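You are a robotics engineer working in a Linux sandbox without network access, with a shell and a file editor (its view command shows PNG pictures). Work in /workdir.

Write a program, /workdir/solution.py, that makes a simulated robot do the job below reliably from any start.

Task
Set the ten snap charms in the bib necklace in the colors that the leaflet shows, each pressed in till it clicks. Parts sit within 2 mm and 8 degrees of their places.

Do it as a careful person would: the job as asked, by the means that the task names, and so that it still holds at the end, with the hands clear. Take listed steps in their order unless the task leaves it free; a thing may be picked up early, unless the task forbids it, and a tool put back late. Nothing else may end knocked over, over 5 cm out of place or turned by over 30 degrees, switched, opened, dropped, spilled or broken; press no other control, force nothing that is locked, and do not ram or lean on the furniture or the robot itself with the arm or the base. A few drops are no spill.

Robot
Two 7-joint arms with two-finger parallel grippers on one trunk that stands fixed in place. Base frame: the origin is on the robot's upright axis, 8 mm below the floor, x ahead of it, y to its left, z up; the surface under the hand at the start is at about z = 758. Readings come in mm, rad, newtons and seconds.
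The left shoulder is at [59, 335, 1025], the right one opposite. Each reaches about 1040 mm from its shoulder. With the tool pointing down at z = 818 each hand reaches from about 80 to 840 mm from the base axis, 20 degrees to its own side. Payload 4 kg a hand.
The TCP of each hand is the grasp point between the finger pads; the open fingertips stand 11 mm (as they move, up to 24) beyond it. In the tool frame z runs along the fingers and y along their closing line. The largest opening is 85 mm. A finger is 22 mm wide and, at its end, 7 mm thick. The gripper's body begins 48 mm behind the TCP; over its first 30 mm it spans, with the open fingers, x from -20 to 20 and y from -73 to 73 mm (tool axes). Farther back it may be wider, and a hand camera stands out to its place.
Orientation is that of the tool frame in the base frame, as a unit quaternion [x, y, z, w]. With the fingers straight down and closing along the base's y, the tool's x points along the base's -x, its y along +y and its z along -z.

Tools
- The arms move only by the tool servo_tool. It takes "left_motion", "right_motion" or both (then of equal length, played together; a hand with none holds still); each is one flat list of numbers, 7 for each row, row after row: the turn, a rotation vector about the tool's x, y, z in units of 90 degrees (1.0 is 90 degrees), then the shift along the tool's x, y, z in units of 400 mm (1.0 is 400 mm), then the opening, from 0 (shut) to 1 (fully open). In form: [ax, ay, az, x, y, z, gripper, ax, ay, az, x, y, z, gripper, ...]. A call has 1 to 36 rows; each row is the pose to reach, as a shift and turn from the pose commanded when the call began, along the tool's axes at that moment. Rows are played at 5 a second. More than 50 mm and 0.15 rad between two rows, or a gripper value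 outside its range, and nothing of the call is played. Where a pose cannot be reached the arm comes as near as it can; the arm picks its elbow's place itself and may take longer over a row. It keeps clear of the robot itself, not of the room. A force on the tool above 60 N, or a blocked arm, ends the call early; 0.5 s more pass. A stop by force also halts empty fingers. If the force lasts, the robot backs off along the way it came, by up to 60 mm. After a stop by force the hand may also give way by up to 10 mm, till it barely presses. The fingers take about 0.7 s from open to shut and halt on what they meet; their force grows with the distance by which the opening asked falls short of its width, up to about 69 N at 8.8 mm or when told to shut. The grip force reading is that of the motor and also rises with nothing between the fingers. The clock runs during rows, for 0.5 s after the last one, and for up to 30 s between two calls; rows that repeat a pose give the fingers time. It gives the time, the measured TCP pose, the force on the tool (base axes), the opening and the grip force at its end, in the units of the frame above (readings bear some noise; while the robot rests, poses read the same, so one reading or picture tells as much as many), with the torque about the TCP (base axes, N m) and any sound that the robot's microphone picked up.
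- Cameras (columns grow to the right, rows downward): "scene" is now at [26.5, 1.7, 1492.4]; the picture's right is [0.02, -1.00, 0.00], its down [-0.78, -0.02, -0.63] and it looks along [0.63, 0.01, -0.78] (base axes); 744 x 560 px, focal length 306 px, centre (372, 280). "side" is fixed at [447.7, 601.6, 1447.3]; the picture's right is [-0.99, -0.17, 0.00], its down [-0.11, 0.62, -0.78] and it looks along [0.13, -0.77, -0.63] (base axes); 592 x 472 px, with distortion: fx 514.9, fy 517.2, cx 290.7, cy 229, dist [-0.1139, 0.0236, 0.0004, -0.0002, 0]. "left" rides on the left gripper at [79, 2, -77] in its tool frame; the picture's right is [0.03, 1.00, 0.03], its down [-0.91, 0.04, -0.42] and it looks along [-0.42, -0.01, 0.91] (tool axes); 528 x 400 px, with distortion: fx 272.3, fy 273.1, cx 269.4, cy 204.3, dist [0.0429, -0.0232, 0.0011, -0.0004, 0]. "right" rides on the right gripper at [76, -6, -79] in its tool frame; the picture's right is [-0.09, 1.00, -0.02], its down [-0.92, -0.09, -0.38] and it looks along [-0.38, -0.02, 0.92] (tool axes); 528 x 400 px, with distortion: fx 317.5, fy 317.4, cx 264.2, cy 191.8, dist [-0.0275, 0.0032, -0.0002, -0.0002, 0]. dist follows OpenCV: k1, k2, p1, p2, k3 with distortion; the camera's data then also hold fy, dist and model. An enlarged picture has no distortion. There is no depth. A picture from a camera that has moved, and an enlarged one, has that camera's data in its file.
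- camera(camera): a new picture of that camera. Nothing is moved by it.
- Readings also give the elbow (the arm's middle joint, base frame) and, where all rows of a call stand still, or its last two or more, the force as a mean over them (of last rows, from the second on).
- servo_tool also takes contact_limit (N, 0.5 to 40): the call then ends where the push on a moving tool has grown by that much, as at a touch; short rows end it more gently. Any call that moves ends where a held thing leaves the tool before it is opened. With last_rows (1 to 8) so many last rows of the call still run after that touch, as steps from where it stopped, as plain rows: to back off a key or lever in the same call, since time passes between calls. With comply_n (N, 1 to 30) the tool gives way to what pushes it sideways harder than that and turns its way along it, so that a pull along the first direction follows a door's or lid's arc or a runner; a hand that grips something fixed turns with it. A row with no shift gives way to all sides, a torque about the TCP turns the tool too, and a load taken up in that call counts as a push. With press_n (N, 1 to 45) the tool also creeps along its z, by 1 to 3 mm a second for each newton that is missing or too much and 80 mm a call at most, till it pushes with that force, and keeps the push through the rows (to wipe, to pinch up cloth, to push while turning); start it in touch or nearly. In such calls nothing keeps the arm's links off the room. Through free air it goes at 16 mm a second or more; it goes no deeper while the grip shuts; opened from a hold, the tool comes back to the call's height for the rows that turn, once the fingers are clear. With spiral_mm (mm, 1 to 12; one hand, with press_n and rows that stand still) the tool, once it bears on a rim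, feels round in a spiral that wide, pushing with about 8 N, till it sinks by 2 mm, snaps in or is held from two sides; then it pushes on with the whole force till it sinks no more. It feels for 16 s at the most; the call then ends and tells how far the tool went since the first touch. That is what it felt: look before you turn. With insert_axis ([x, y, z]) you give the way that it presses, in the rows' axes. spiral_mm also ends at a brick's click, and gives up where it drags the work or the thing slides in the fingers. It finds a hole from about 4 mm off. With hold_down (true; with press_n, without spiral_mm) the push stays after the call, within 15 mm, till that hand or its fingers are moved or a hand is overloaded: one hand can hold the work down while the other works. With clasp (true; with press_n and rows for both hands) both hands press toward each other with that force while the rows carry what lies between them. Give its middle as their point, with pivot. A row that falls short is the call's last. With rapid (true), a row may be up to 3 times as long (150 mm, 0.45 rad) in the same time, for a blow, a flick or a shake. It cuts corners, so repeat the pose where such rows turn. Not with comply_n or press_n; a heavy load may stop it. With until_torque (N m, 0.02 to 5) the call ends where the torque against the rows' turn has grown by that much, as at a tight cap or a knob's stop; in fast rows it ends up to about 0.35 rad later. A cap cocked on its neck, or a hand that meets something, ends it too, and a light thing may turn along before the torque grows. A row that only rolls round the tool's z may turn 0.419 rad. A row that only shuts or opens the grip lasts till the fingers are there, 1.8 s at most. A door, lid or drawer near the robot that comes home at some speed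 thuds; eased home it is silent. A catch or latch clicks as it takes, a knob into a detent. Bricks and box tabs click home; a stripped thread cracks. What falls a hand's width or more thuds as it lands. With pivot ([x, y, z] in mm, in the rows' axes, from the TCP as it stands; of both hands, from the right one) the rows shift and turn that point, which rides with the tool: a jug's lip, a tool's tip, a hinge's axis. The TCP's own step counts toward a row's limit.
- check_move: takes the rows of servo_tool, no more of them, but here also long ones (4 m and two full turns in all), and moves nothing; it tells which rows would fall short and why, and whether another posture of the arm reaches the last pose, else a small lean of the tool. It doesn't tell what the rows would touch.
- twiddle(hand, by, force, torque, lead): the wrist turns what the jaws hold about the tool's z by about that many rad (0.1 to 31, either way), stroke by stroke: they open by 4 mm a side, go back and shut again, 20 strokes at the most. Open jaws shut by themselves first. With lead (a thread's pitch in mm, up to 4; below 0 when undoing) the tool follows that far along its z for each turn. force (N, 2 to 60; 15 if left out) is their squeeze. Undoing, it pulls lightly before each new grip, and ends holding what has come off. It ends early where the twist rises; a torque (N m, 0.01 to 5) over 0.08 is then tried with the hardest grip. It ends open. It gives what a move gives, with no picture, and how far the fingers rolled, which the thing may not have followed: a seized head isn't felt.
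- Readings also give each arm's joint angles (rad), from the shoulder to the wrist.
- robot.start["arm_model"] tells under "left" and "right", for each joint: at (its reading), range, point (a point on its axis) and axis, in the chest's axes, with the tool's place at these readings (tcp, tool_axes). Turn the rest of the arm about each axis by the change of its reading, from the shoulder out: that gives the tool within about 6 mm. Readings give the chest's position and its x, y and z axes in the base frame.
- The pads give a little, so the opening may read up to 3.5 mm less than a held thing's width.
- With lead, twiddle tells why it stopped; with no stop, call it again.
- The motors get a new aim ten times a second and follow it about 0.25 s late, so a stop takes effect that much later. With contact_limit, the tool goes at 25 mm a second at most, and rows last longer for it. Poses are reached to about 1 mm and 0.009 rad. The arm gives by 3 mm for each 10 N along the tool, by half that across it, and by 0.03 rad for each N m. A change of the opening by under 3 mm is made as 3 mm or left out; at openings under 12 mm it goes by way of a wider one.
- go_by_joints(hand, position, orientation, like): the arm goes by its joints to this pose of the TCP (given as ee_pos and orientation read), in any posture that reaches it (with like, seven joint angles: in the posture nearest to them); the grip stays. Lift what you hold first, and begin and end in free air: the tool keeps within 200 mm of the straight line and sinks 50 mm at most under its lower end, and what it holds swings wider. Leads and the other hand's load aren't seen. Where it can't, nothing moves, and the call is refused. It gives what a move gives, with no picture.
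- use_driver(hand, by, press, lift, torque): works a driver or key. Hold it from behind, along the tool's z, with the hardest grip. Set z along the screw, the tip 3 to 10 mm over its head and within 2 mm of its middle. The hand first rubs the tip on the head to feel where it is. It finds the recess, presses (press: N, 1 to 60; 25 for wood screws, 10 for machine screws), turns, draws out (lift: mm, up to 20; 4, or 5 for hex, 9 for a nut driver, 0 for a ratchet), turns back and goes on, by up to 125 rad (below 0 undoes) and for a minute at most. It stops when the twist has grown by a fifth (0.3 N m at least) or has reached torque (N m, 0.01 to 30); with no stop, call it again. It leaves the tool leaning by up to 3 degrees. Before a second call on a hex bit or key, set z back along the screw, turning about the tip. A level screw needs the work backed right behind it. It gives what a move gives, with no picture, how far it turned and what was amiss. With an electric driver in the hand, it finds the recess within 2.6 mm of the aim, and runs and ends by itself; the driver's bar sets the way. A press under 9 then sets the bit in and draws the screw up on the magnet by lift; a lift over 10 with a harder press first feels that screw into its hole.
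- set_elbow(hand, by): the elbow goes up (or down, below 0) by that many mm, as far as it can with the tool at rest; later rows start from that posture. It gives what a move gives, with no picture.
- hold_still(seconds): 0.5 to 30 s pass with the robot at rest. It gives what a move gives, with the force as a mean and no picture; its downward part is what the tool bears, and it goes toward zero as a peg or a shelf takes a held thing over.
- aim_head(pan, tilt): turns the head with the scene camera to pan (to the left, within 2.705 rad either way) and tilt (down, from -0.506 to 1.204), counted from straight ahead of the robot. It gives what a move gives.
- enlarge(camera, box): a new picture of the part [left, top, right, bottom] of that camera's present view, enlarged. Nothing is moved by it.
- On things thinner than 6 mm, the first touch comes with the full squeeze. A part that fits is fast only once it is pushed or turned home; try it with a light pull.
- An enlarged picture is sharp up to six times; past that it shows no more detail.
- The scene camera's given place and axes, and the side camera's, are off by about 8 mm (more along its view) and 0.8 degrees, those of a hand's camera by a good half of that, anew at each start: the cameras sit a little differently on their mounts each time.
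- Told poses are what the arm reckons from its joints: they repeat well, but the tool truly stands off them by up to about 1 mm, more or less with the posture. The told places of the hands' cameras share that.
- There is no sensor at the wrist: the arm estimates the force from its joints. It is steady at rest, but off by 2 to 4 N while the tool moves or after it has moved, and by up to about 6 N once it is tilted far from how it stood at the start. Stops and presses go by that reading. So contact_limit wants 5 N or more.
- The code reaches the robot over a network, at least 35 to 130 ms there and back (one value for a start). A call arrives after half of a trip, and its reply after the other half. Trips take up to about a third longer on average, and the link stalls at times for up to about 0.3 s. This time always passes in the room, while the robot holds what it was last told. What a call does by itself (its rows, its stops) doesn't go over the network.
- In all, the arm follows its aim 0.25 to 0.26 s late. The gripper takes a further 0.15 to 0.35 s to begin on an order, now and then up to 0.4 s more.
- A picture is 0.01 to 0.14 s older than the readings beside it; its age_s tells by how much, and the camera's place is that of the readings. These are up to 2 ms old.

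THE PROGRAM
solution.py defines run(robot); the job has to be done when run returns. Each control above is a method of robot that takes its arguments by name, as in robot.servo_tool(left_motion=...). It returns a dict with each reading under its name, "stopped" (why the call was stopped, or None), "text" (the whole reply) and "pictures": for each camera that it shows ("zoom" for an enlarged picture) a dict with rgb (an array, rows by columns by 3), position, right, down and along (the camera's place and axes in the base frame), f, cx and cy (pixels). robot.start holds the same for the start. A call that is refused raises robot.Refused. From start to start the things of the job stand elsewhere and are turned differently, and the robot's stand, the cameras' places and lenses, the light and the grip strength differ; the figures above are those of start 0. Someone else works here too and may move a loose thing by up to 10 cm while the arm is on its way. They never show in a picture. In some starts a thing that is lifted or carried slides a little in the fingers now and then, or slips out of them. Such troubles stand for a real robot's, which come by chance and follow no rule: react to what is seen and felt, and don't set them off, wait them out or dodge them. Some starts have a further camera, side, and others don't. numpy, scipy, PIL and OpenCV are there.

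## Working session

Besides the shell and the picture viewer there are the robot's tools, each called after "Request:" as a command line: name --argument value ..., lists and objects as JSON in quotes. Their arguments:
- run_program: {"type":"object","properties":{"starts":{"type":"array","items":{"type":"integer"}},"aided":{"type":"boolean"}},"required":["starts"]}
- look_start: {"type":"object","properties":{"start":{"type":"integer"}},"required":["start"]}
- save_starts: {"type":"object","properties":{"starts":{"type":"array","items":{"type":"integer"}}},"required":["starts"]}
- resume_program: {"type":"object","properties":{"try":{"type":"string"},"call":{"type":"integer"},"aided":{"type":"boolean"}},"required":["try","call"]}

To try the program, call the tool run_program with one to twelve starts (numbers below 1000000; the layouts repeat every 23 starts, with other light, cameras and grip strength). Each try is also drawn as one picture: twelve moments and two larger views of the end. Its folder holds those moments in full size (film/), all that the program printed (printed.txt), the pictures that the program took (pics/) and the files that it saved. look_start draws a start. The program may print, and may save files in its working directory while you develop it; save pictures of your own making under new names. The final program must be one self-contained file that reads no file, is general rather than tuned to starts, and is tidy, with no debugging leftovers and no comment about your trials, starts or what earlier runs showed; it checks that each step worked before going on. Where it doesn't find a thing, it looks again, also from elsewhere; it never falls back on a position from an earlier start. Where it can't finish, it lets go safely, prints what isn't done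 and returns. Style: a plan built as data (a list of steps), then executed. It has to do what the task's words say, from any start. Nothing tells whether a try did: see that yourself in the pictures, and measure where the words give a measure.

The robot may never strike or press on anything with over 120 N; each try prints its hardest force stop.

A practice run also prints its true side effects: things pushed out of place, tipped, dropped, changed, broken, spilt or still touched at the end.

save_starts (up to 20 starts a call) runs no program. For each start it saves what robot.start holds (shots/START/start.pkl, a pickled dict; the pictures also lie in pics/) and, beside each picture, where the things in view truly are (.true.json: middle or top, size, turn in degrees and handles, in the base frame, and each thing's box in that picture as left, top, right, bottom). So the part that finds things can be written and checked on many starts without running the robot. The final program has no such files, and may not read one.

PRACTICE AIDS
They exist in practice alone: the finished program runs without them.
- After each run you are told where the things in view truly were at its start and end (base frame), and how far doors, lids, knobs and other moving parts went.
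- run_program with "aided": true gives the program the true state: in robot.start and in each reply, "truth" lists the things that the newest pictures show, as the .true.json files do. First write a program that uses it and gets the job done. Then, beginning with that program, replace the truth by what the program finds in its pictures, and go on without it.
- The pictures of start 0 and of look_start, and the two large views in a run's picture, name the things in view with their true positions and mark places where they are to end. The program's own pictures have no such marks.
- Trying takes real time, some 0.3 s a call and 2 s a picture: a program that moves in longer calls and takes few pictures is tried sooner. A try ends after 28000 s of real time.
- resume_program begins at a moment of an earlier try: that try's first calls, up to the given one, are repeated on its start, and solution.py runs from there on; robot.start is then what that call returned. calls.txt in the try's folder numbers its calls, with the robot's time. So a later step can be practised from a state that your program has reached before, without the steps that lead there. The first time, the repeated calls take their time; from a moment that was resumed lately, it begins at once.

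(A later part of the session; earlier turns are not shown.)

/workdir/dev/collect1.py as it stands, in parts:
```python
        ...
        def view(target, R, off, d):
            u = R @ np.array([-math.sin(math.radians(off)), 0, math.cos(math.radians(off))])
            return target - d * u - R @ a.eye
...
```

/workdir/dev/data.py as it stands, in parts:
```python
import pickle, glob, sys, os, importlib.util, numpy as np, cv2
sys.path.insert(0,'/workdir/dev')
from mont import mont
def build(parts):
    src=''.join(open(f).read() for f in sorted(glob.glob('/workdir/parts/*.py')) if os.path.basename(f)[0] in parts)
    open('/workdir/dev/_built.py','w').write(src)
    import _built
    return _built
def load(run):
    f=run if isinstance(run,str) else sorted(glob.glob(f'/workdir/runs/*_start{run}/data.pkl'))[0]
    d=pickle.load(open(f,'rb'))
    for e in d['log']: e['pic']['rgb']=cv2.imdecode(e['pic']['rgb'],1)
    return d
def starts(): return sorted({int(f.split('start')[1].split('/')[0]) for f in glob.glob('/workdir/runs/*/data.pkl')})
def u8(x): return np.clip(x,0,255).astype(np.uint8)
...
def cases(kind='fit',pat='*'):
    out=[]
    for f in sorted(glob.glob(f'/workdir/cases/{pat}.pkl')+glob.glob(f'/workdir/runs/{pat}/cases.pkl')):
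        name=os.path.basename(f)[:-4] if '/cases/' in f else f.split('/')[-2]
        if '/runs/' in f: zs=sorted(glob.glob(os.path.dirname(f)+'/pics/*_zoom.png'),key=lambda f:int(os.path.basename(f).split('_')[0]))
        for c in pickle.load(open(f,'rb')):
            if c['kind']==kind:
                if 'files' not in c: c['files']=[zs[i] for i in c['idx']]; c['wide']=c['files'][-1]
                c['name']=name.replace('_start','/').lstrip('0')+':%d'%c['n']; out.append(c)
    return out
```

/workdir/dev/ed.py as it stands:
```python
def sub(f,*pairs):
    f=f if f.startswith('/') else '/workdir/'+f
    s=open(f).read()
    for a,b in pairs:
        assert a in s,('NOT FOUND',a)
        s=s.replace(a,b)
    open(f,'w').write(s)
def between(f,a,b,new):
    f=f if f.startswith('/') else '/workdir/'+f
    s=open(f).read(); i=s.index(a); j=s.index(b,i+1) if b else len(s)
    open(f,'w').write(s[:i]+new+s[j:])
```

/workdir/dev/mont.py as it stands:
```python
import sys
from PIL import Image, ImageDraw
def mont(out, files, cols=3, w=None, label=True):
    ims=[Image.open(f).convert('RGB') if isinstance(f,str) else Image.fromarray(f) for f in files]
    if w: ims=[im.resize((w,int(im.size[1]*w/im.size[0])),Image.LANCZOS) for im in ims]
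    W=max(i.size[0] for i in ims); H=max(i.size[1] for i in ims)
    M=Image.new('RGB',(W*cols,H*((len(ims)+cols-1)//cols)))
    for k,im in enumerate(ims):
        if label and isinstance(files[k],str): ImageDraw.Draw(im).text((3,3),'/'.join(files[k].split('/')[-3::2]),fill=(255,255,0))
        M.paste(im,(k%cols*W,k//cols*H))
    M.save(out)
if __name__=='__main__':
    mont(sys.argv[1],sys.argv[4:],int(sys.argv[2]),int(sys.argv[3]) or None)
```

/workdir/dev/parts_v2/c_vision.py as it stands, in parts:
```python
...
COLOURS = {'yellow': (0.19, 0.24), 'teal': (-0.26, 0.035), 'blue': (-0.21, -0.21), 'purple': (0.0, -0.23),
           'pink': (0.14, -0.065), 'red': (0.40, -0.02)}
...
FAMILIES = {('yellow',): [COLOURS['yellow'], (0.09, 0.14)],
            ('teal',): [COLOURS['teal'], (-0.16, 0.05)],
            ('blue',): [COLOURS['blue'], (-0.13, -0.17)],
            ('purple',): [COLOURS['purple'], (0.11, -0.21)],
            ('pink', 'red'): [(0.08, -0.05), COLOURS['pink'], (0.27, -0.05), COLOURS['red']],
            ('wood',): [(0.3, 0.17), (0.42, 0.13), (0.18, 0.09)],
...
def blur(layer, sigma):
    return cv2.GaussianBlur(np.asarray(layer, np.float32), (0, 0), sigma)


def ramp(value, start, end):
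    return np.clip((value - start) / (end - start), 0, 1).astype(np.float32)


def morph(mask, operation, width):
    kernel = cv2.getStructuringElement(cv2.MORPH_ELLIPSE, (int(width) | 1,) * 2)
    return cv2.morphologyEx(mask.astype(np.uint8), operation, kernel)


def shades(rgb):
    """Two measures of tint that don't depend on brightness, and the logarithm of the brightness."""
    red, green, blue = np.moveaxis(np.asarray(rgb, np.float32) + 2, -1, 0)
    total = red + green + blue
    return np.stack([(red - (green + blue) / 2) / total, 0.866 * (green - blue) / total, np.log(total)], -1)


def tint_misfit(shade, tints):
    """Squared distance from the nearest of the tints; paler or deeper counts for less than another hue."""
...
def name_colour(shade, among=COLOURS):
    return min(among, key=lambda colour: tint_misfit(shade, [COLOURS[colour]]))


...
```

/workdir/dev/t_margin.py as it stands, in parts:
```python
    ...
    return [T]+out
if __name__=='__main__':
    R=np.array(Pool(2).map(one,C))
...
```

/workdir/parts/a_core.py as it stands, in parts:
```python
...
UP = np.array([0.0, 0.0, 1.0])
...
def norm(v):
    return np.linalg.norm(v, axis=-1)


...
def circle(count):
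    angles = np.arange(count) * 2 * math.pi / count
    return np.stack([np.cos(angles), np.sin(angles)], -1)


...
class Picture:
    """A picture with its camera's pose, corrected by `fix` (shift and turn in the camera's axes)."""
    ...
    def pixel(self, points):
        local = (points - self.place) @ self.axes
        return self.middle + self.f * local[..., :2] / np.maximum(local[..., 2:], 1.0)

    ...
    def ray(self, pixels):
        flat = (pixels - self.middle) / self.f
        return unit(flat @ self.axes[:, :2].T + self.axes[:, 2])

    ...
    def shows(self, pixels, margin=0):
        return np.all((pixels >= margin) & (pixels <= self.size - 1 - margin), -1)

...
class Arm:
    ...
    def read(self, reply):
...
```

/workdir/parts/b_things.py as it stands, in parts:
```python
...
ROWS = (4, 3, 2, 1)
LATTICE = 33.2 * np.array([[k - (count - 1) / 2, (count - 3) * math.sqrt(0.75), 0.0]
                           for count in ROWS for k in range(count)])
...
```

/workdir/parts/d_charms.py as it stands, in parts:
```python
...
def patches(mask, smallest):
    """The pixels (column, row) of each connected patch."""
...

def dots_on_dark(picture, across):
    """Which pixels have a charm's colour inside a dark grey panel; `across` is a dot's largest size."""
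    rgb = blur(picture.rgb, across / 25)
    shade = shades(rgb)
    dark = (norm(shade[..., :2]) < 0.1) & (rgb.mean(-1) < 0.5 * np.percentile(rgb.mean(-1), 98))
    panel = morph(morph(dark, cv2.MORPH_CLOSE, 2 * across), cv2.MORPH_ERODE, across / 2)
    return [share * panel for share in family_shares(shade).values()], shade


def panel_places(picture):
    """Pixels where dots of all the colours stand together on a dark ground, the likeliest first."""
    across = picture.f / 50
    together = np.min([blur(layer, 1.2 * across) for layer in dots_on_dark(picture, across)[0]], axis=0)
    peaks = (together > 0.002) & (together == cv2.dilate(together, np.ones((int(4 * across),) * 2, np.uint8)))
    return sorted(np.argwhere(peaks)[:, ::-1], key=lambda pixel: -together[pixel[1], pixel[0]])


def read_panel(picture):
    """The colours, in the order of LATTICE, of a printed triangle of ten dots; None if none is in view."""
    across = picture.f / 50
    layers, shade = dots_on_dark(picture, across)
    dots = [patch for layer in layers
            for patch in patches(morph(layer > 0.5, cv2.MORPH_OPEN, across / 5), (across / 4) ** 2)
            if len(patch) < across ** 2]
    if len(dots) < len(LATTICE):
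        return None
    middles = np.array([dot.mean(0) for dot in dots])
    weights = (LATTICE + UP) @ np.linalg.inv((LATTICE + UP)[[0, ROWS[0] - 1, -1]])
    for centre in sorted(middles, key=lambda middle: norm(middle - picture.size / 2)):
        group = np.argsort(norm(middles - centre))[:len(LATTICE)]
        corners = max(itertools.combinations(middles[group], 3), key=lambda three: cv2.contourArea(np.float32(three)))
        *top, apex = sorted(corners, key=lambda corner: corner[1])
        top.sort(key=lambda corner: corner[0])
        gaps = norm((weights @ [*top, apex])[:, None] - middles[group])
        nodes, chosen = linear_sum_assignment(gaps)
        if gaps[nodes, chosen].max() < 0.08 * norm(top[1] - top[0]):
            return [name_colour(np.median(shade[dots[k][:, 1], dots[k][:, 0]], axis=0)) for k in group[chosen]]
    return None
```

View /workdir/view/a.png

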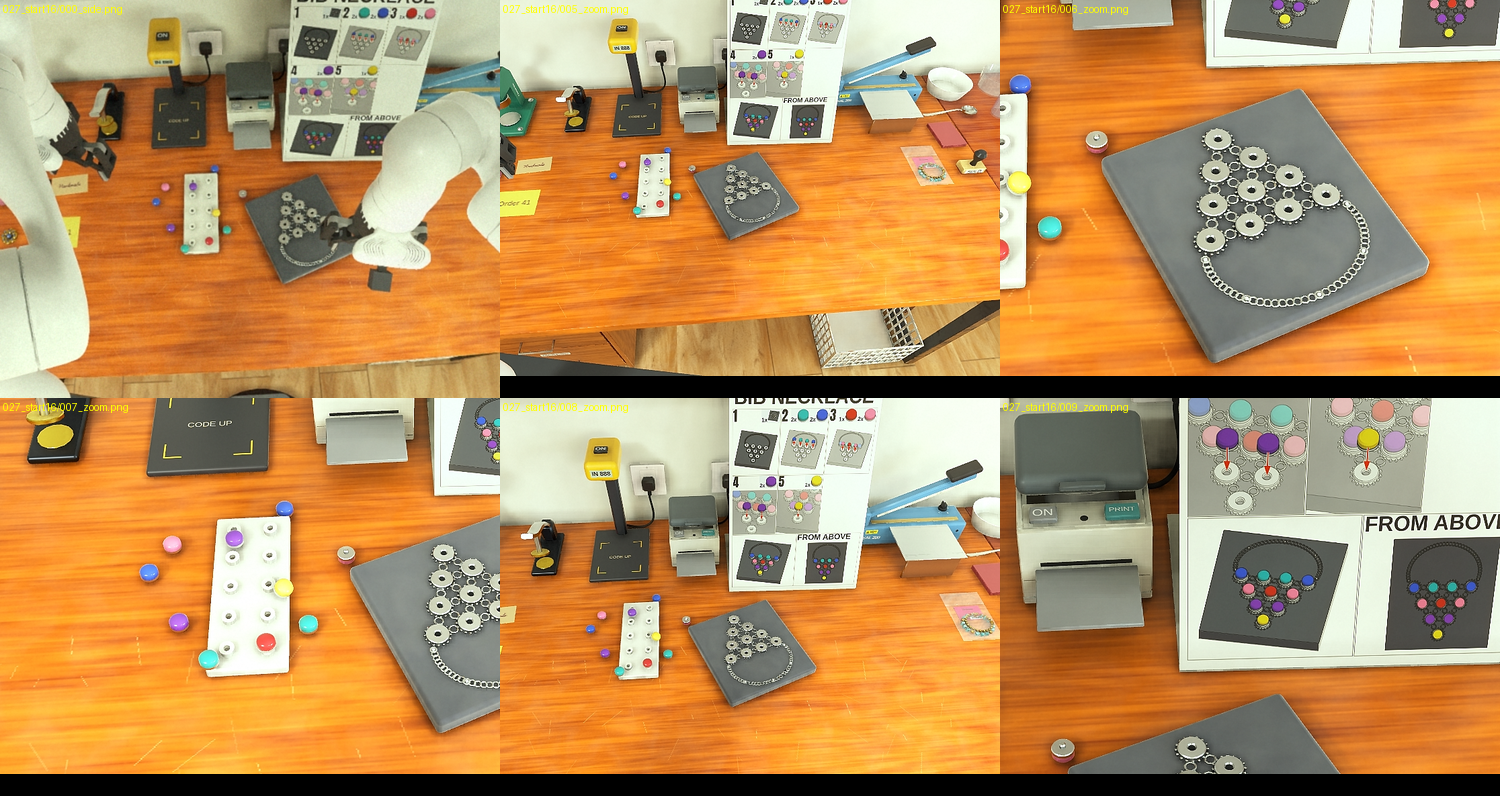

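```bash
cd /workdir && sed -n 75,110p parts/c_vision.py; cat dev/data.py; cat > dev/t_leaf.py <<'E'
import sys,glob,json,pickle; sys.path.insert(0,'/workdir/dev')
exec(''.join(open(f).read() for f in sorted(glob.glob('/workdir/parts/*.py'))))
from PIL import Image
np.set_printoptions(precision=2,suppress=True,linewidth=200)
def pic(f,gains):
    d=json.load(open(f[:-4]+'.json')); d['rgb']=np.array(Image.open(f).convert('RGB')); return Picture(d,np.zeros(6),gains)
if __name__=='__main__':
  d='/workdir/runs/027_start16'
  c=pickle.load(open(d+'/cases.pkl','rb'))[0]; print(c['gains'])
  for k in (9,10):
    p=pic(d+'/pics/%03d_zoom.png'%k,c['gains'])
    across=p.f/50; layers,shade=dots_on_dark(p,across)
    for fam,l in zip(FAMILIES,layers):
        print(fam,[(len(q),q.mean(0).round().tolist(),np.median(shade[q[:,1],q[:,0]],0)) for q in patches(morph(l>0.5,cv2.MORPH_OPEN,across/5),(across/4)**2)])
    print(across,read_panel(p))
    cv2.imwrite('/workdir/view/a.png',np.hstack([p.rgb[...,::-1],p.rgb[...,::-1]*sum(layers)[...,None]]))
E
python dev/t_leaf.py
```

```text
        bare = likely & (norm((small - usual) @ whiten) < 2.5)
    return norm((shade - cv2.resize(usual, shade.shape[1::-1])) @ whiten)


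def grid(centre, half, step):
    """Points on the level of `centre`: columns run along x, rows along y."""
    x, y = np.meshgrid(*(np.arange(-(h // step), h // step + 1) * step for h in np.broadcast_to(half, 2)))
    return centre + np.stack([x, y, 0 * x], -1)


def typical(picture, points, chosen):
    values, seen = picture.sample(points, blur(picture.rgb, 1.5))
    return np.median(values[seen & chosen], axis=0)


def white_balance(picture, board):
    """Gains that give the board's felt its own, nearly neutral grey."""
    points = grid(board.centre, 130, 3)
    from_sockets = norm(points[..., None, :] - board.sockets).min(-1)
    felt = typical(picture, points, (board.beside(points) < -12) & (from_sockets > 22)) / FELT
    return felt.mean() / felt


def desk_tint(pictures, centre, half):
    samples = [picture.sample(grid(centre, half, 5)) for picture in pictures]
    tints = shades(np.concatenate([values[seen] for values, seen in samples]))[:, :2]
    return np.median(tints[norm(tints) >= min(0.12, norm(tints).max())], axis=0)


# ---------------------------------------------------------------- fitting outlines

class Evidence:
    """A layer that is +1 on a thing and -1 beside it; sums it inside many outlines at once."""

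    def __init__(self, layer):
        self.sums = (np.cumsum(layer, axis=1) - layer / 2).astype(np.float32)
import pickle, glob, sys, os, importlib.util, numpy as np, cv2
sys.path.insert(0,'/workdir/dev')
from mont import mont
def build(parts):
    src=''.join(open(f).read() for f in sorted(glob.glob('/workdir/parts/*.py')) if os.path.basename(f)[0] in parts)
    open('/workdir/dev/_built.py','w').write(src)
    import _built
    return _built
def load(run):
    f=run if isinstance(run,str) else sorted(glob.glob(f'/workdir/runs/*_start{run}/data.pkl'))[0]
    d=pickle.load(open(f,'rb'))
    for e in d['log']: e['pic']['rgb']=cv2.imdecode(e['pic']['rgb'],1)
    return d
def starts(): return sorted({int(f.split('start')[1].split('/')[0]) for f in glob.glob('/workdir/runs/*/data.pkl')})
def u8(x): return np.clip(x,0,255).astype(np.uint8)
def label(im,t,col=(255,255,0),y=14,s=.5):
    im=np.ascontiguousarray(u8(im)); cv2.putText(im,str(t),(2,y),0,s,(0,0,0),3); cv2.putText(im,str(t),(2,y),0,s,col,1); return im
import json
def pic(f):
    d=json.load(open(f[:-4]+'.json')); d['rgb']=cv2.imread(f)[...,::-1].copy(); return d
def cases(kind='fit',pat='*'):
    out=[]
    for f in sorted(glob.glob(f'/workdir/cases/{pat}.pkl')+glob.glob(f'/workdir/runs/{pat}/cases.pkl')):
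        name=os.path.basename(f)[:-4] if '/cases/' in f else f.split('/')[-2]
        if '/runs/' in f: zs=sorted(glob.glob(os.path.dirname(f)+'/pics/*_zoom.png'),key=lambda f:int(os.path.basename(f).split('_')[0]))
        for c in pickle.load(open(f,'rb')):
            if c['kind']==kind:
                if 'files' not in c: c['files']=[zs[i] for i in c['idx']]; c['wide']=c['files'][-1]
                c['name']=name.replace('_start','/').lstrip('0')+':%d'%c['n']; out.append(c)
    return out
[1.   0.96 1.03]
('yellow',) [(1490, [248.0, 72.0], array([0.06, 0.05, 5.14], dtype=float32)), (277, [188.0, 146.0], array([0.07, 0.07, 4.5 ], dtype=float32)), (264, [53.0, 151.0], array([0.07, 0.07, 4.52], dtype=float32)), (773, [257.0, 217.0], array([0.05, 0.05, 5.53], dtype=float32)), (505, [216.0, 271.0], array([0.07, 0.05, 5.83], dtype=float32)), (331, [391.0, 330.0], array([0.18, 0.24, 5.93], dtype=float32)), (282, [651.0, 352.0], array([0.16, 0.21, 5.77], dtype=float32))]
('teal',) [(1288, [181.0, 169.0], array([-0.14,  0.02,  5.7 ], dtype=float32)), (312, [392.0, 264.0], array([-0.24,  0.  ,  5.79], dtype=float32)), (308, [425.0, 267.0], array([-0.24,  0.  ,  5.82], dtype=float32)), (238, [644.0, 281.0], array([-0.22,  0.01,  5.75], dtype=float32)), (240, [672.0, 281.0], array([-0.22,  0.01,  5.75], dtype=float32))]
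('blue',) [(305, [359.0, 260.0], array([-0.19, -0.24,  5.69], dtype=float32)), (298, [458.0, 271.0], array([-0.19, -0.23,  5.74], dtype=float32)), (235, [700.0, 280.0], array([-0.17, -0.21,  5.69], dtype=float32)), (230, [616.0, 282.0], array([-0.17, -0.21,  5.66], dtype=float32))]
('purple',) [(97, [344.0, 62.0], array([ 0.03, -0.26,  5.79], dtype=float32)), (207, [398.0, 70.0], array([ 0.03, -0.26,  5.8 ], dtype=float32)), (255, [380.0, 307.0], array([ 0.02, -0.23,  5.78], dtype=float32)), (254, [413.0, 310.0], array([ 0.02, -0.22,  5.78], dtype=float32)), (184, [667.0, 328.0], array([ 0.03, -0.21,  5.78], dtype=float32)), (183, [639.0, 329.0], array([ 0.03, -0.21,  5.79], dtype=float32))]
('pink', 'red') [(338, [369.0, 284.0], array([ 0.16, -0.04,  5.97], dtype=float32)), (329, [435.0, 291.0], array([ 0.16, -0.04,  6.  ], dtype=float32)), (272, [684.0, 304.0], array([ 0.15, -0.03,  5.88], dtype=float32)), (274, [628.0, 306.0], array([ 0.16, -0.03,  5.89], dtype=float32))]
36.216 None
('yellow',) [(658, [592.0, 111.0], array([0.13, 0.13, 5.84], dtype=float32)), (266, [578.0, 151.0], array([0.2 , 0.28, 6.05], dtype=float32)), (331, [114.0, 314.0], array([0.19, 0.23, 5.82], dtype=float32)), (280, [372.0, 336.0], array([0.17, 0.21, 5.68], dtype=float32))]
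('teal',) [(583, [81.0, 9.0], array([-0.12,  0.01,  6.13], dtype=float32)), (311, [115.0, 249.0], array([-0.25,  0.  ,  5.69], dtype=float32)), (303, [148.0, 253.0], array([-0.24,  0.  ,  5.71], dtype=float32)), (235, [365.0, 267.0], array([-0.22,  0.01,  5.64], dtype=float32)), (237, [393.0, 266.0], array([-0.22,  0.01,  5.64], dtype=float32))]
('blue',) [(308, [20.0, 5.0], array([-0.08, -0.08,  6.09], dtype=float32)), (686, [576.0, 77.0], array([-0.13, -0.06,  5.87], dtype=float32)), (4895, [603.0, 159.0], array([-0.15, -0.07,  5.73], dtype=float32)), (306, [82.0, 245.0], array([-0.2 , -0.24,  5.6 ], dtype=float32)), (303, [180.0, 256.0], array([-0.19, -0.24,  5.64], dtype=float32)), (230, [421.0, 265.0], array([-0.17, -0.22,  5.6 ], dtype=float32)), (230, [337.0, 267.0], array([-0.17, -0.22,  5.56], dtype=float32))]
('purple',) [(745, [62.0, 46.0], array([ 0.02, -0.27,  5.68], dtype=float32)), (584, [118.0, 55.0], array([ 0.02, -0.27,  5.69], dtype=float32)), (250, [103.0, 291.0], array([ 0.02, -0.23,  5.68], dtype=float32)), (255, [136.0, 295.0], array([ 0.02, -0.23,  5.68], dtype=float32)), (185, [361.0, 313.0], array([ 0.03, -0.21,  5.67], dtype=float32)), (183, [388.0, 313.0], array([ 0.03, -0.22,  5.69], dtype=float32))]
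('pink', 'red') [(185, [43.0, 33.0], array([ 0.09, -0.01,  6.25], dtype=float32)), (326, [93.0, 269.0], array([ 0.18, -0.04,  5.9 ], dtype=float32)), (322, [158.0, 276.0], array([ 0.18, -0.04,  5.92], dtype=float32)), (274, [405.0, 289.0], array([ 0.17, -0.03,  5.79], dtype=float32)), (274, [349.0, 291.0], array([ 0.17, -0.03,  5.78], dtype=float32))]
35.926 None[ WARN:0@0.696] global loadsave.cpp:1063 imwrite_ Unsupported depth image for selected encoder is fallbacked to CV_8U.
```

```bash
cd /workdir && ls dev; python - <<'E'
import sys; sys.path.insert(0,'dev')
from data import *
print(starts())
d=load(0); print(d.keys(),[(e.get('tag'),e['pic']['rgb'].shape,round(e['pic']['f'])) for e in d['log']][:12])
print(sorted(os.listdir('shots'),key=lambda s:int(s)))
E
```

```text
_built.py
base.py
cal.pkl
caps.pkl
col1.py
col2.py
collect1.py
data.py
dump.py
ed.py
exp5.py
exp6.py
exp7.py
exp8.py
exp9.py
grips.py
lays.py
mk.sh
mkcases.py
mkspots.py
model.py
mont.py
parts_v1
parts_v2
rep.py
summ.py
summ2.py
t1.py
t2.py
t_board.py
t_fit.py
t_hard.py
t_leaf.py
t_margin.py
t_plan.py
t_plan2.py
t_prof.py
t_shape.py
t_sock.py
t_spot.py
t_tone.py
t_tone2.py
trace.py
util.py
[0, 1, 2, 3, 4, 5, 6, 7, 8, 9, 10, 11, 12, 13]
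dict_keys(['log', 'truth']) [('wide', (560, 744, 3), 582), ('tile', (560, 744, 3), 1487), ('tile', (560, 744, 3), 1497), ('tile', (560, 744, 3), 1502), ('tile', (560, 744, 3), 1778), ('tile', (560, 744, 3), 1784), ('tile', (560, 744, 3), 1792), ('board', (560, 744, 3), 1711), ('holder', (560, 744, 3), 1413), ('leaflet', (560, 744, 3), 1724), ('calib', (399, 528, 3), 622), ('calib', (399, 528, 3), 510)]
['0', '1', '2', '3', '4', '5', '6', '7', '8', '9', '10', '11', '12', '13', '14', '15', '16', '17', '18', '19', '20', '21', '22', '23', '24', '25', '26', '27', '28', '29', '30', '31', '32', '33', '34', '35', '36', '37', '38', '39', '40', '41', '42']
```

```bash
cd /workdir && grep -h " leaflet \[" runs/*/log.txt | sed 's/.*leaflet//' | sort | uniq -c; python - <<'E'
import sys; sys.path.insert(0,'dev')
from ed import *
between('parts/d_charms.py','def dots_on_dark',None,'''def dots_on_dark(picture, across):
    """For each colour, which pixels have it inside a dark grey panel; `across` is a dot's largest size."""
    rgb = blur(picture.rgb, across / 25)
    shade = shades(rgb)
    dark = (norm(shade[..., :2]) < 0.1) & (rgb.mean(-1) < 0.55 * np.percentile(rgb.mean(-1), 98))
    panel = morph(morph(dark, cv2.MORPH_CLOSE, 2 * across), cv2.MORPH_ERODE, across / 2)
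    vivid = panel * ramp(norm(shade[..., :2]), 0.06, 0.12)
    misfits = [tint_misfit(shade, [COLOURS[colour] for colour in family]) for family in FAMILIES if family[0] in COLOURS]
    return [vivid * (misfit == np.min(misfits, axis=0)) for misfit in misfits], shade


def panel_places(picture):
    """Pixels where dots of all the colours stand together on a dark ground, the likeliest first."""
    across = picture.f / 50
    together = np.min([blur(layer, 1.2 * across) for layer in dots_on_dark(picture, across)[0]], axis=0)
    peaks = (together > 0.002) & (together == cv2.dilate(together, np.ones((int(4 * across),) * 2, np.uint8)))
    return sorted(np.argwhere(peaks)[:, ::-1], key=lambda pixel: -together[pixel[1], pixel[0]])


def read_panel(picture):
    """The colours, in the order of LATTICE, of a printed triangle of ten dots; None if none is in view."""
    across = picture.f / 50
    layers, shade = dots_on_dark(picture, across)
    dots = np.array([patch.mean(0) for layer in layers
                     for patch in patches(morph(layer > 0.5, cv2.MORPH_OPEN, across / 5), (across / 4) ** 2)
                     if len(patch) < across ** 2])
    weights = (LATTICE + UP) @ np.linalg.inv((LATTICE + UP)[[0, ROWS[0] - 1, -1]])
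    triangles = [weights @ [left, right, apex] for left, right, apex in itertools.permutations(dots, 3)
                 if across < right[0] - left[0] < 5 * across and across < apex[1] - max(left[1], right[1]) < 5 * across]
    for nodes in sorted(triangles, key=lambda nodes: norm(nodes.mean(0) - picture.size / 2)):
        gaps = np.sort(norm(nodes[:, None] - dots).min(1))
        if gaps[-2] < 0.05 * norm(nodes[0] - nodes[ROWS[0] - 1]):
            pixels = np.float32(nodes[:, None] + across / 10 * circle(12))
            seen = np.median(cv2.remap(shade, pixels, None, cv2.INTER_LINEAR), axis=1)
            if norm(seen[:, :2]).min() > 0.06:
                return [name_colour(dot) for dot in seen]
    return None
''')
E
cat > dev/t_leaf.py <<'E'
import sys; sys.path.insert(0,'/workdir/dev')
from data import *
import time
S=build('0abcd'); np.set_printoptions(precision=2,suppress=True,linewidth=200)
rng=np.random.default_rng(0); seen={}; stats={}
for f in sorted(glob.glob('/workdir/runs/*/cases.pkl'),reverse=True):
    d=os.path.dirname(f); s=int(d.split('start')[1]); cs=pickle.load(open(f,'rb'))
    if s in seen or not cs: continue
    zs=sorted(glob.glob(d+'/pics/*_zoom.png'))[4:7]; seen[s]=(cs[0]['gains'],[pic(z) for z in zs])
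for s in starts():
    if s not in seen:
        D=load(s); ps=[e['pic'] for e in D['log'] if e['tag'] in('wide','leaflet')][:2]
        w=np.median(ps[1]['rgb'][ps[1]['rgb'].min(-1)>np.percentile(ps[1]['rgb'].min(-1),70)],0); seen[s]=(w.mean()/w,ps)
nc=S.name_colour
def spy(sh,*a):
    r=nc(sh,*a); m=sorted(S.tint_misfit(sh,[t]) for t in S.COLOURS.values()); 
    if k==0: stats.setdefault(r,[]).append((*sh[:2],np.sqrt(m[1])-np.sqrt(m[0])))
    return r
S.name_colour=spy
for s in sorted(seen):
    g,ps=seen[s]; out=[]; t=time.time()
    for k in range(6):
        gain,gam,cast,bl,no=(1,1,np.ones(3),0.1,0) if k==0 else (rng.uniform(.7,1.3),rng.uniform(.8,1.25),1+rng.normal(size=3)*.025,rng.uniform(.1,1.3),rng.uniform(0,4))
        def P(p): return S.Picture(dict(p,rgb=u8(255*(S.blur(p['rgb'],bl)/255*gain*cast)**gam+no*rng.normal(size=p['rgb'].shape))),np.zeros(6),g)
        w=P(ps[0]); pl=S.panel_places(w); z=P(ps[1])
        rank=next((i for i,p in enumerate(pl) if z.shows(z.pixel(w.place+1000*w.ray(p)),50)),-1)
        out.append((rank,[''.join(c[:2] for c in S.read_panel(P(p)) or ['--']) for p in ps[1:]]))
    ref=out[0][1][0]
    print(s,ref,' '.join(str(r)+''.join('.' if x==ref else '-' if x=='--' else 'X' for x in o) for r,o in out),'%.1f'%(time.time()-t))
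for c,v in stats.items(): v=np.array(v); print(c,v.mean(0),v.std(0),v[:,2].min())
E
python dev/t_leaf.py
```

```text
      4  ['blue', 'pink', 'pink', 'blue', 'teal', 'yellow', 'teal', 'purple', 'purple', 'red']
      2  ['blue', 'teal', 'teal', 'blue', 'pink', 'red', 'pink', 'purple', 'purple', 'yellow']
      3  ['pink', 'blue', 'blue', 'pink', 'teal', 'yellow', 'teal', 'purple', 'purple', 'red']
      8  ['purple', 'blue', 'blue', 'purple', 'teal', 'red', 'teal', 'pink', 'pink', 'yellow']
      5  ['purple', 'teal', 'teal', 'purple', 'pink', 'red', 'pink', 'blue', 'blue', 'yellow']
      9  ['teal', 'purple', 'purple', 'teal', 'blue', 'red', 'blue', 'pink', 'pink', 'yellow']
0 tepuputeblreblpipiye 0.. 0.- 0.- 0.- 0.- 0.. 4.0
1 blpipiblteyetepupure 0.. 0.- 0.- 0.. 0.- 1.. 4.0
2 publblputeretepipiye 2. 0. 1. 0. 2. 1. 1.8
3 tepuputeblreblpipiye 0. 0. 0. 1. 0. 0. 1.7
4 blpipiblteyetepupure 0.. 0.. 0.. 0.. 0X. 0.. 4.9
5 putetepupirepiblblye 0.. 0.. 0.. 0.- 0.- 0.. 4.2
6 tepuputeblreblpipiye 1.. 0.. 0.- 1.- 1XX 0X- 10.5
7 publblputeretepipiye 0.. 0.. 0.. 0.. 1.. 1.X 7.0
8 blteteblpirepipupuye 0.. 0.. 0.. 0.. 0.. 0.. 4.2
9 publblputeretepipiye 0. 0. 0. 0. 0. 0. 1.8
10 putetepupirepiblblye 0. 0. 0. 0. 0. 0. 1.9
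11 putetepupirepiblblye 0. 0. 0. 0. 0. 0. 2.0
12 publblputeretepipiye 0.. 0.. 0.. 0.. 0.. 0.- 4.7
13 piblblpiteyetepupure 0.. 0.. 0.- 0.- 0.- 0.. 3.7
16 blteteblpirepipupuye 1.- 0.- 0.- 0.- 0.- 0.- 4.0
17 putetepupirepiblblye 0.. 0.. 0.. 0.. 0.. 0.. 3.9
18 tepuputeblreblpipiye 0.. 0.. 0.. 0.. 1.. 1.. 5.6
20 blteteblpirepipupuye 0.. 0.. 0.. 0.. 0.. 0.. 4.2
22 publblputeretepipiye 0.. 0.- 0.- 0.. 0.. 0.- 3.9
25 publblputeretepipiye 1.. 1.- 1.- 1.- 1.- 1.- 8.2
26 tepuputeblreblpipiye 0.. 0.- 0.. 0.. 0.. 0.. 6.0
teal [-0.26  0.03  5.1 ] [0.05 0.02 0.89] 3.2534537
purple [ 0.   -0.23  4.37] [0.01 0.03 0.55] 3.148529
blue [-0.22 -0.24  5.64] [0.03 0.04 0.77] 4.0067635
red [0.43 0.   6.29] [0.08 0.02 1.58] 2.7062812
pink [ 0.15 -0.06  2.18] [0.04 0.01 0.66] 0.17927933
yellow [0.19 0.24 5.56] [0.05 0.05 1.13] 2.9923677
```

```bash
cd /workdir && python - <<'E'
import sys; sys.path.insert(0,'dev')
from ed import *
sub('parts/d_charms.py',('''            seen = np.median(cv2.remap(shade, pixels, None, cv2.INTER_LINEAR), axis=1)
            if norm(seen[:, :2]).min() > 0.06:
                return [name_colour(dot) for dot in seen]
''','''            tints = np.median(cv2.remap(shade, pixels, None, cv2.INTER_LINEAR), axis=1)[:, :2]
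            if norm(tints).min() > 0.06:
                vividness = np.median([norm(tint) / norm(COLOURS[name_colour(tint)]) for tint in tints])
                return [name_colour(tint / vividness) for tint in tints]
'''))
sub('dev/t_leaf.py',("    if k==0: stats","    global cnt; cnt+=1\n    if (cnt-1)%20>=10: stats"),("nc=S.name_colour","nc=S.name_colour; cnt=0; bad=[]"),
("'%.1f'%(time.time()-t))","[x for r,o in out for x in o if x not in(ref,'--')])"),
("        w=P(ps[0])","        if k==1 and s in(0,1,13,22,25,26): q=P(ps[2]); bad+=[u8(q.rgb),u8(q.rgb*sum(S.dots_on_dark(q,q.f/50)[0])[...,None])]\n        w=P(ps[0])"))
open('dev/t_leaf.py','a').write("cv2.imwrite('/workdir/view/a.png',np.vstack([np.hstack([cv2.resize(b,(372,280)) for b in bad[i:i+4]]) for i in (0,4,8)])[...,::-1])\n")
E
python dev/t_leaf.py | grep -v "\[\]$"
```

```text
teal [-0.25  0.03  5.12] [0.01 0.02 0.65] 2.7774715880260947
purple [ 0.   -0.23  4.41] [0.01 0.01 0.29] 2.9797974734059096
blue [-0.21 -0.23  5.69] [0.01 0.01 0.48] 4.108335750559974
red [0.41 0.   6.28] [0.03 0.02 0.63] 3.7713423677747464
pink [ 0.14 -0.06  2.44] [0.02 0.01 0.49] 0.4204836108736485
yellow [0.18 0.23 5.76] [0.02 0.02 0.67] 3.365181712897178
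```

View /workdir/view/a.png

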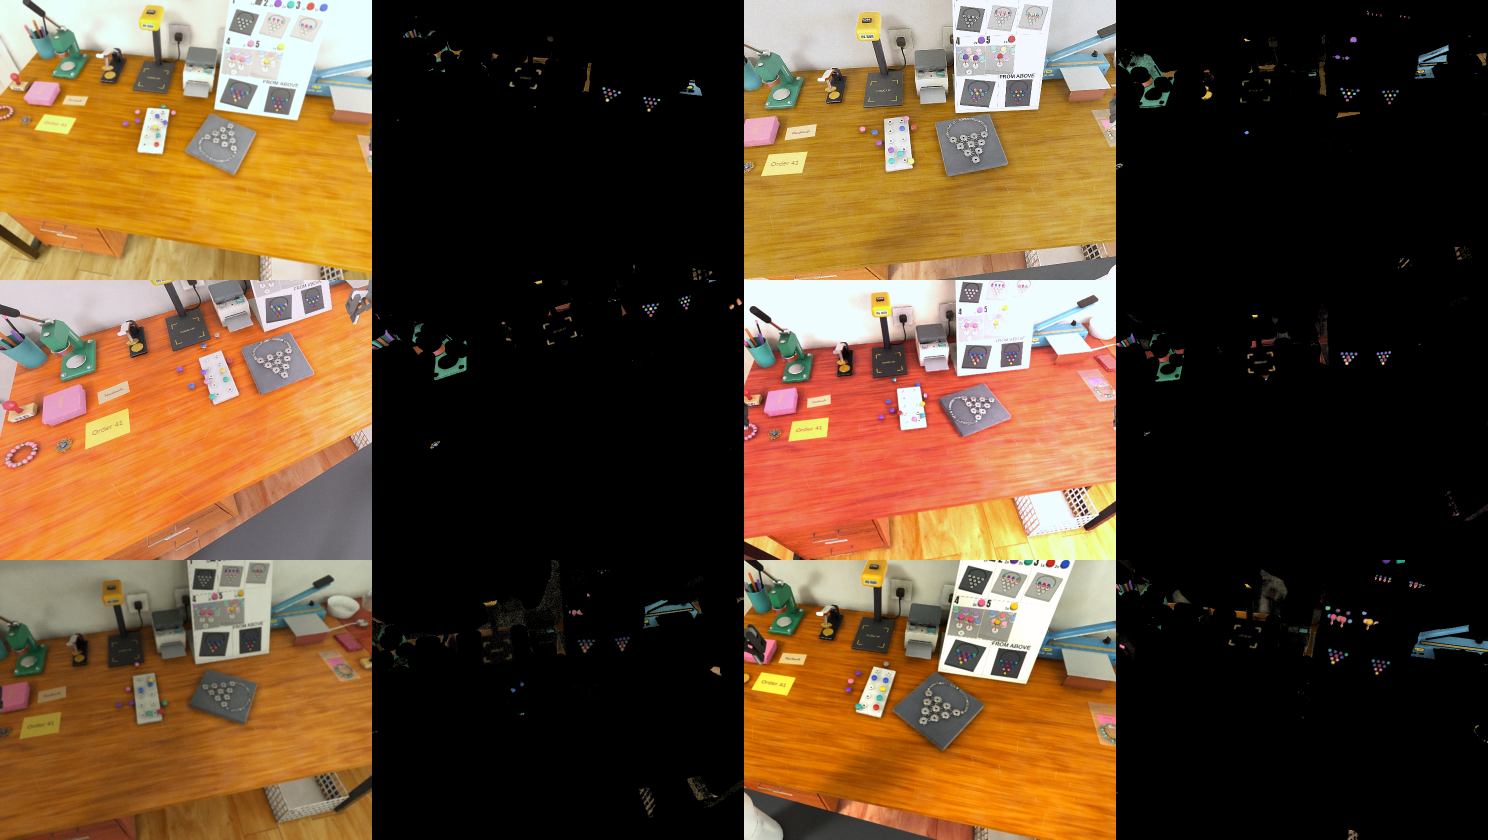

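```bash
cd /workdir && cat > dev/exp9.py <<'E'

def run(robot):
    import pickle
    np.set_printoptions(precision=1, suppress=True)
    s = robot.start
    def show(r): print(r['left_ee_pos'], r.get('left_mean force', r['left_ft_force']), r['left_grip_width'], r.get('stopped'), r.get('heard'))
    show(s)
    g = (s['left_grip_width'] - 4.6) / 85
    robot.camera(camera='left')
    for k in range(4):
        show(robot.servo_tool(left_motion=[0, 0, 0, 0, 0, -4 / 400, g] * 4))
        robot.camera(camera='left')
E
cat parts/*.py dev/exp9.py > solution.py
```

```text
(no output)
```

Request:
resume_program --try "027_start26" --call 308

```text
start 26: the program ran to its end; ended at 505 s after 9 calls; force stops 0; side effects: bib charm is still touched; bib charm does not stay where it was left; bib charm does not stay where it was left; bib charm does not stay where it was left; picture: runs/028_start26/film.png
truly, at the start (base frame, mm): necklace board middle [540.0, -36.0, 761.0], turned -120.0 degrees; snap charm middle [526.0, 155.0, 768.0], turned -92.0 degrees; snap charm middle [621.0, 255.0, 755.0], turned -95.0 degrees; snap charm middle [543.0, 266.0, 755.0], turned -91.0 degrees; snap charm middle [478.0, 211.0, 768.0], turned -19.0 degrees; snap charm middle [603.0, 152.0, 768.0], turned -92.0 degrees; snap charm middle [488.0, 156.0, 768.0], turned -92.0 degrees; snap charm middle [604.0, 192.0, 768.0], turned -92.0 degrees; snap charm middle [581.0, 270.0, 755.0], turned -39.0 degrees; snap charm middle [689.0, 171.0, 755.0], turned 39.0 degrees; snap charm middle [565.0, 153.0, 768.0], turned -92.0 degrees; order slip middle [514.0, 530.0, 747.0], turned -87.0 degrees; hang tag middle [640.0, 516.0, 747.0], turned -82.0 degrees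; eyelet press lever middle [783.0, 622.0, 1002.0], turned to -0.0 degrees (shut 0.0, open 50.0); flower brooch middle [504.0, 639.0, 751.0], turned -177.0 degrees; gift box lid middle [634.0, 640.0, 774.0], turned -174.0 degrees
truly, at the end (base frame, mm): necklace board middle [540.0, -36.0, 776.0], turned -120.0 degrees; snap charm middle [580.0, 4.0, 793.0], turned -75.0 degrees; snap charm middle [562.0, -28.0, 794.0], turned -123.0 degrees; snap charm middle [544.0, -59.0, 794.0], turned -82.0 degrees; snap charm middle [526.0, -90.0, 795.0], turned -59.0 degrees; snap charm middle [544.0, 4.0, 794.0], turned -82.0 degrees; snap charm middle [525.0, -27.0, 794.0], turned -81.0 degrees; snap charm middle [604.0, 192.0, 768.0], turned -92.0 degrees; snap charm middle [661.0, 287.0, 755.0], turned -111.0 degrees; snap charm middle [689.0, 171.0, 755.0], turned 39.0 degrees; snap charm middle [565.0, 153.0, 768.0], turned -92.0 degrees; charm holder middle [565.0, 173.0, 756.0], turned -92.0 degrees; label printer print button middle [812.0, 35.0, 834.0], slid to -0.0 (shut 0.0, open 2.0); label printer power button middle [809.0, 103.0, 834.0], slid to -0.0 (shut 0.0, open 2.0); leaflet middle [817.0, -160.0, 941.0], turned -87.0 degrees; label printer middle [829.0, 69.0, 789.0], turned -87.0 degrees
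truly, parts that move: eyelet press lever turns from 0 (shut) to 50 (open) degrees: -0 at the start, -0 to -0 on the way, -0 at the end; label printer print button slides from 0 (shut) to 2 (open) mm: -0 at the start, -0 to -0 on the way, -0 at the end; label printer power button slides from 0 (shut) to 2 (open) mm: -0 at the start, -0 to -0 on the way, -0 at the end; label printer lid turns from 0 (shut) to 100 (open) degrees: -0 at the start, -0 to -0 on the way, -0 at the end; code scanner power button slides from 0 (shut) to 2 (open) mm: -0 at the start, -0 to -0 on the way, -0 at the end; seal embosser handle turns from 0 (shut) to 18 (open) degrees: -0 at the start, -0 to -0 on the way, -0 at the end
[516.4, -28.1, 800.1] [-0.43, -0.65, -0.88] 19.2 None None
[515.8, -28.0, 801.0] [-0.33, -1.09, -8.5] 19.2 None None
[516.0, -28.4, 807.9] [-0.02, 0.03, -10.0] 19.2 None None
[515.7, -27.8, 811.8] [0.57, 0.09, -9.65] 19.2 None None
[516.4, -27.8, 815.6] [0.11, 0.04, -9.25] 19.2 None None
```

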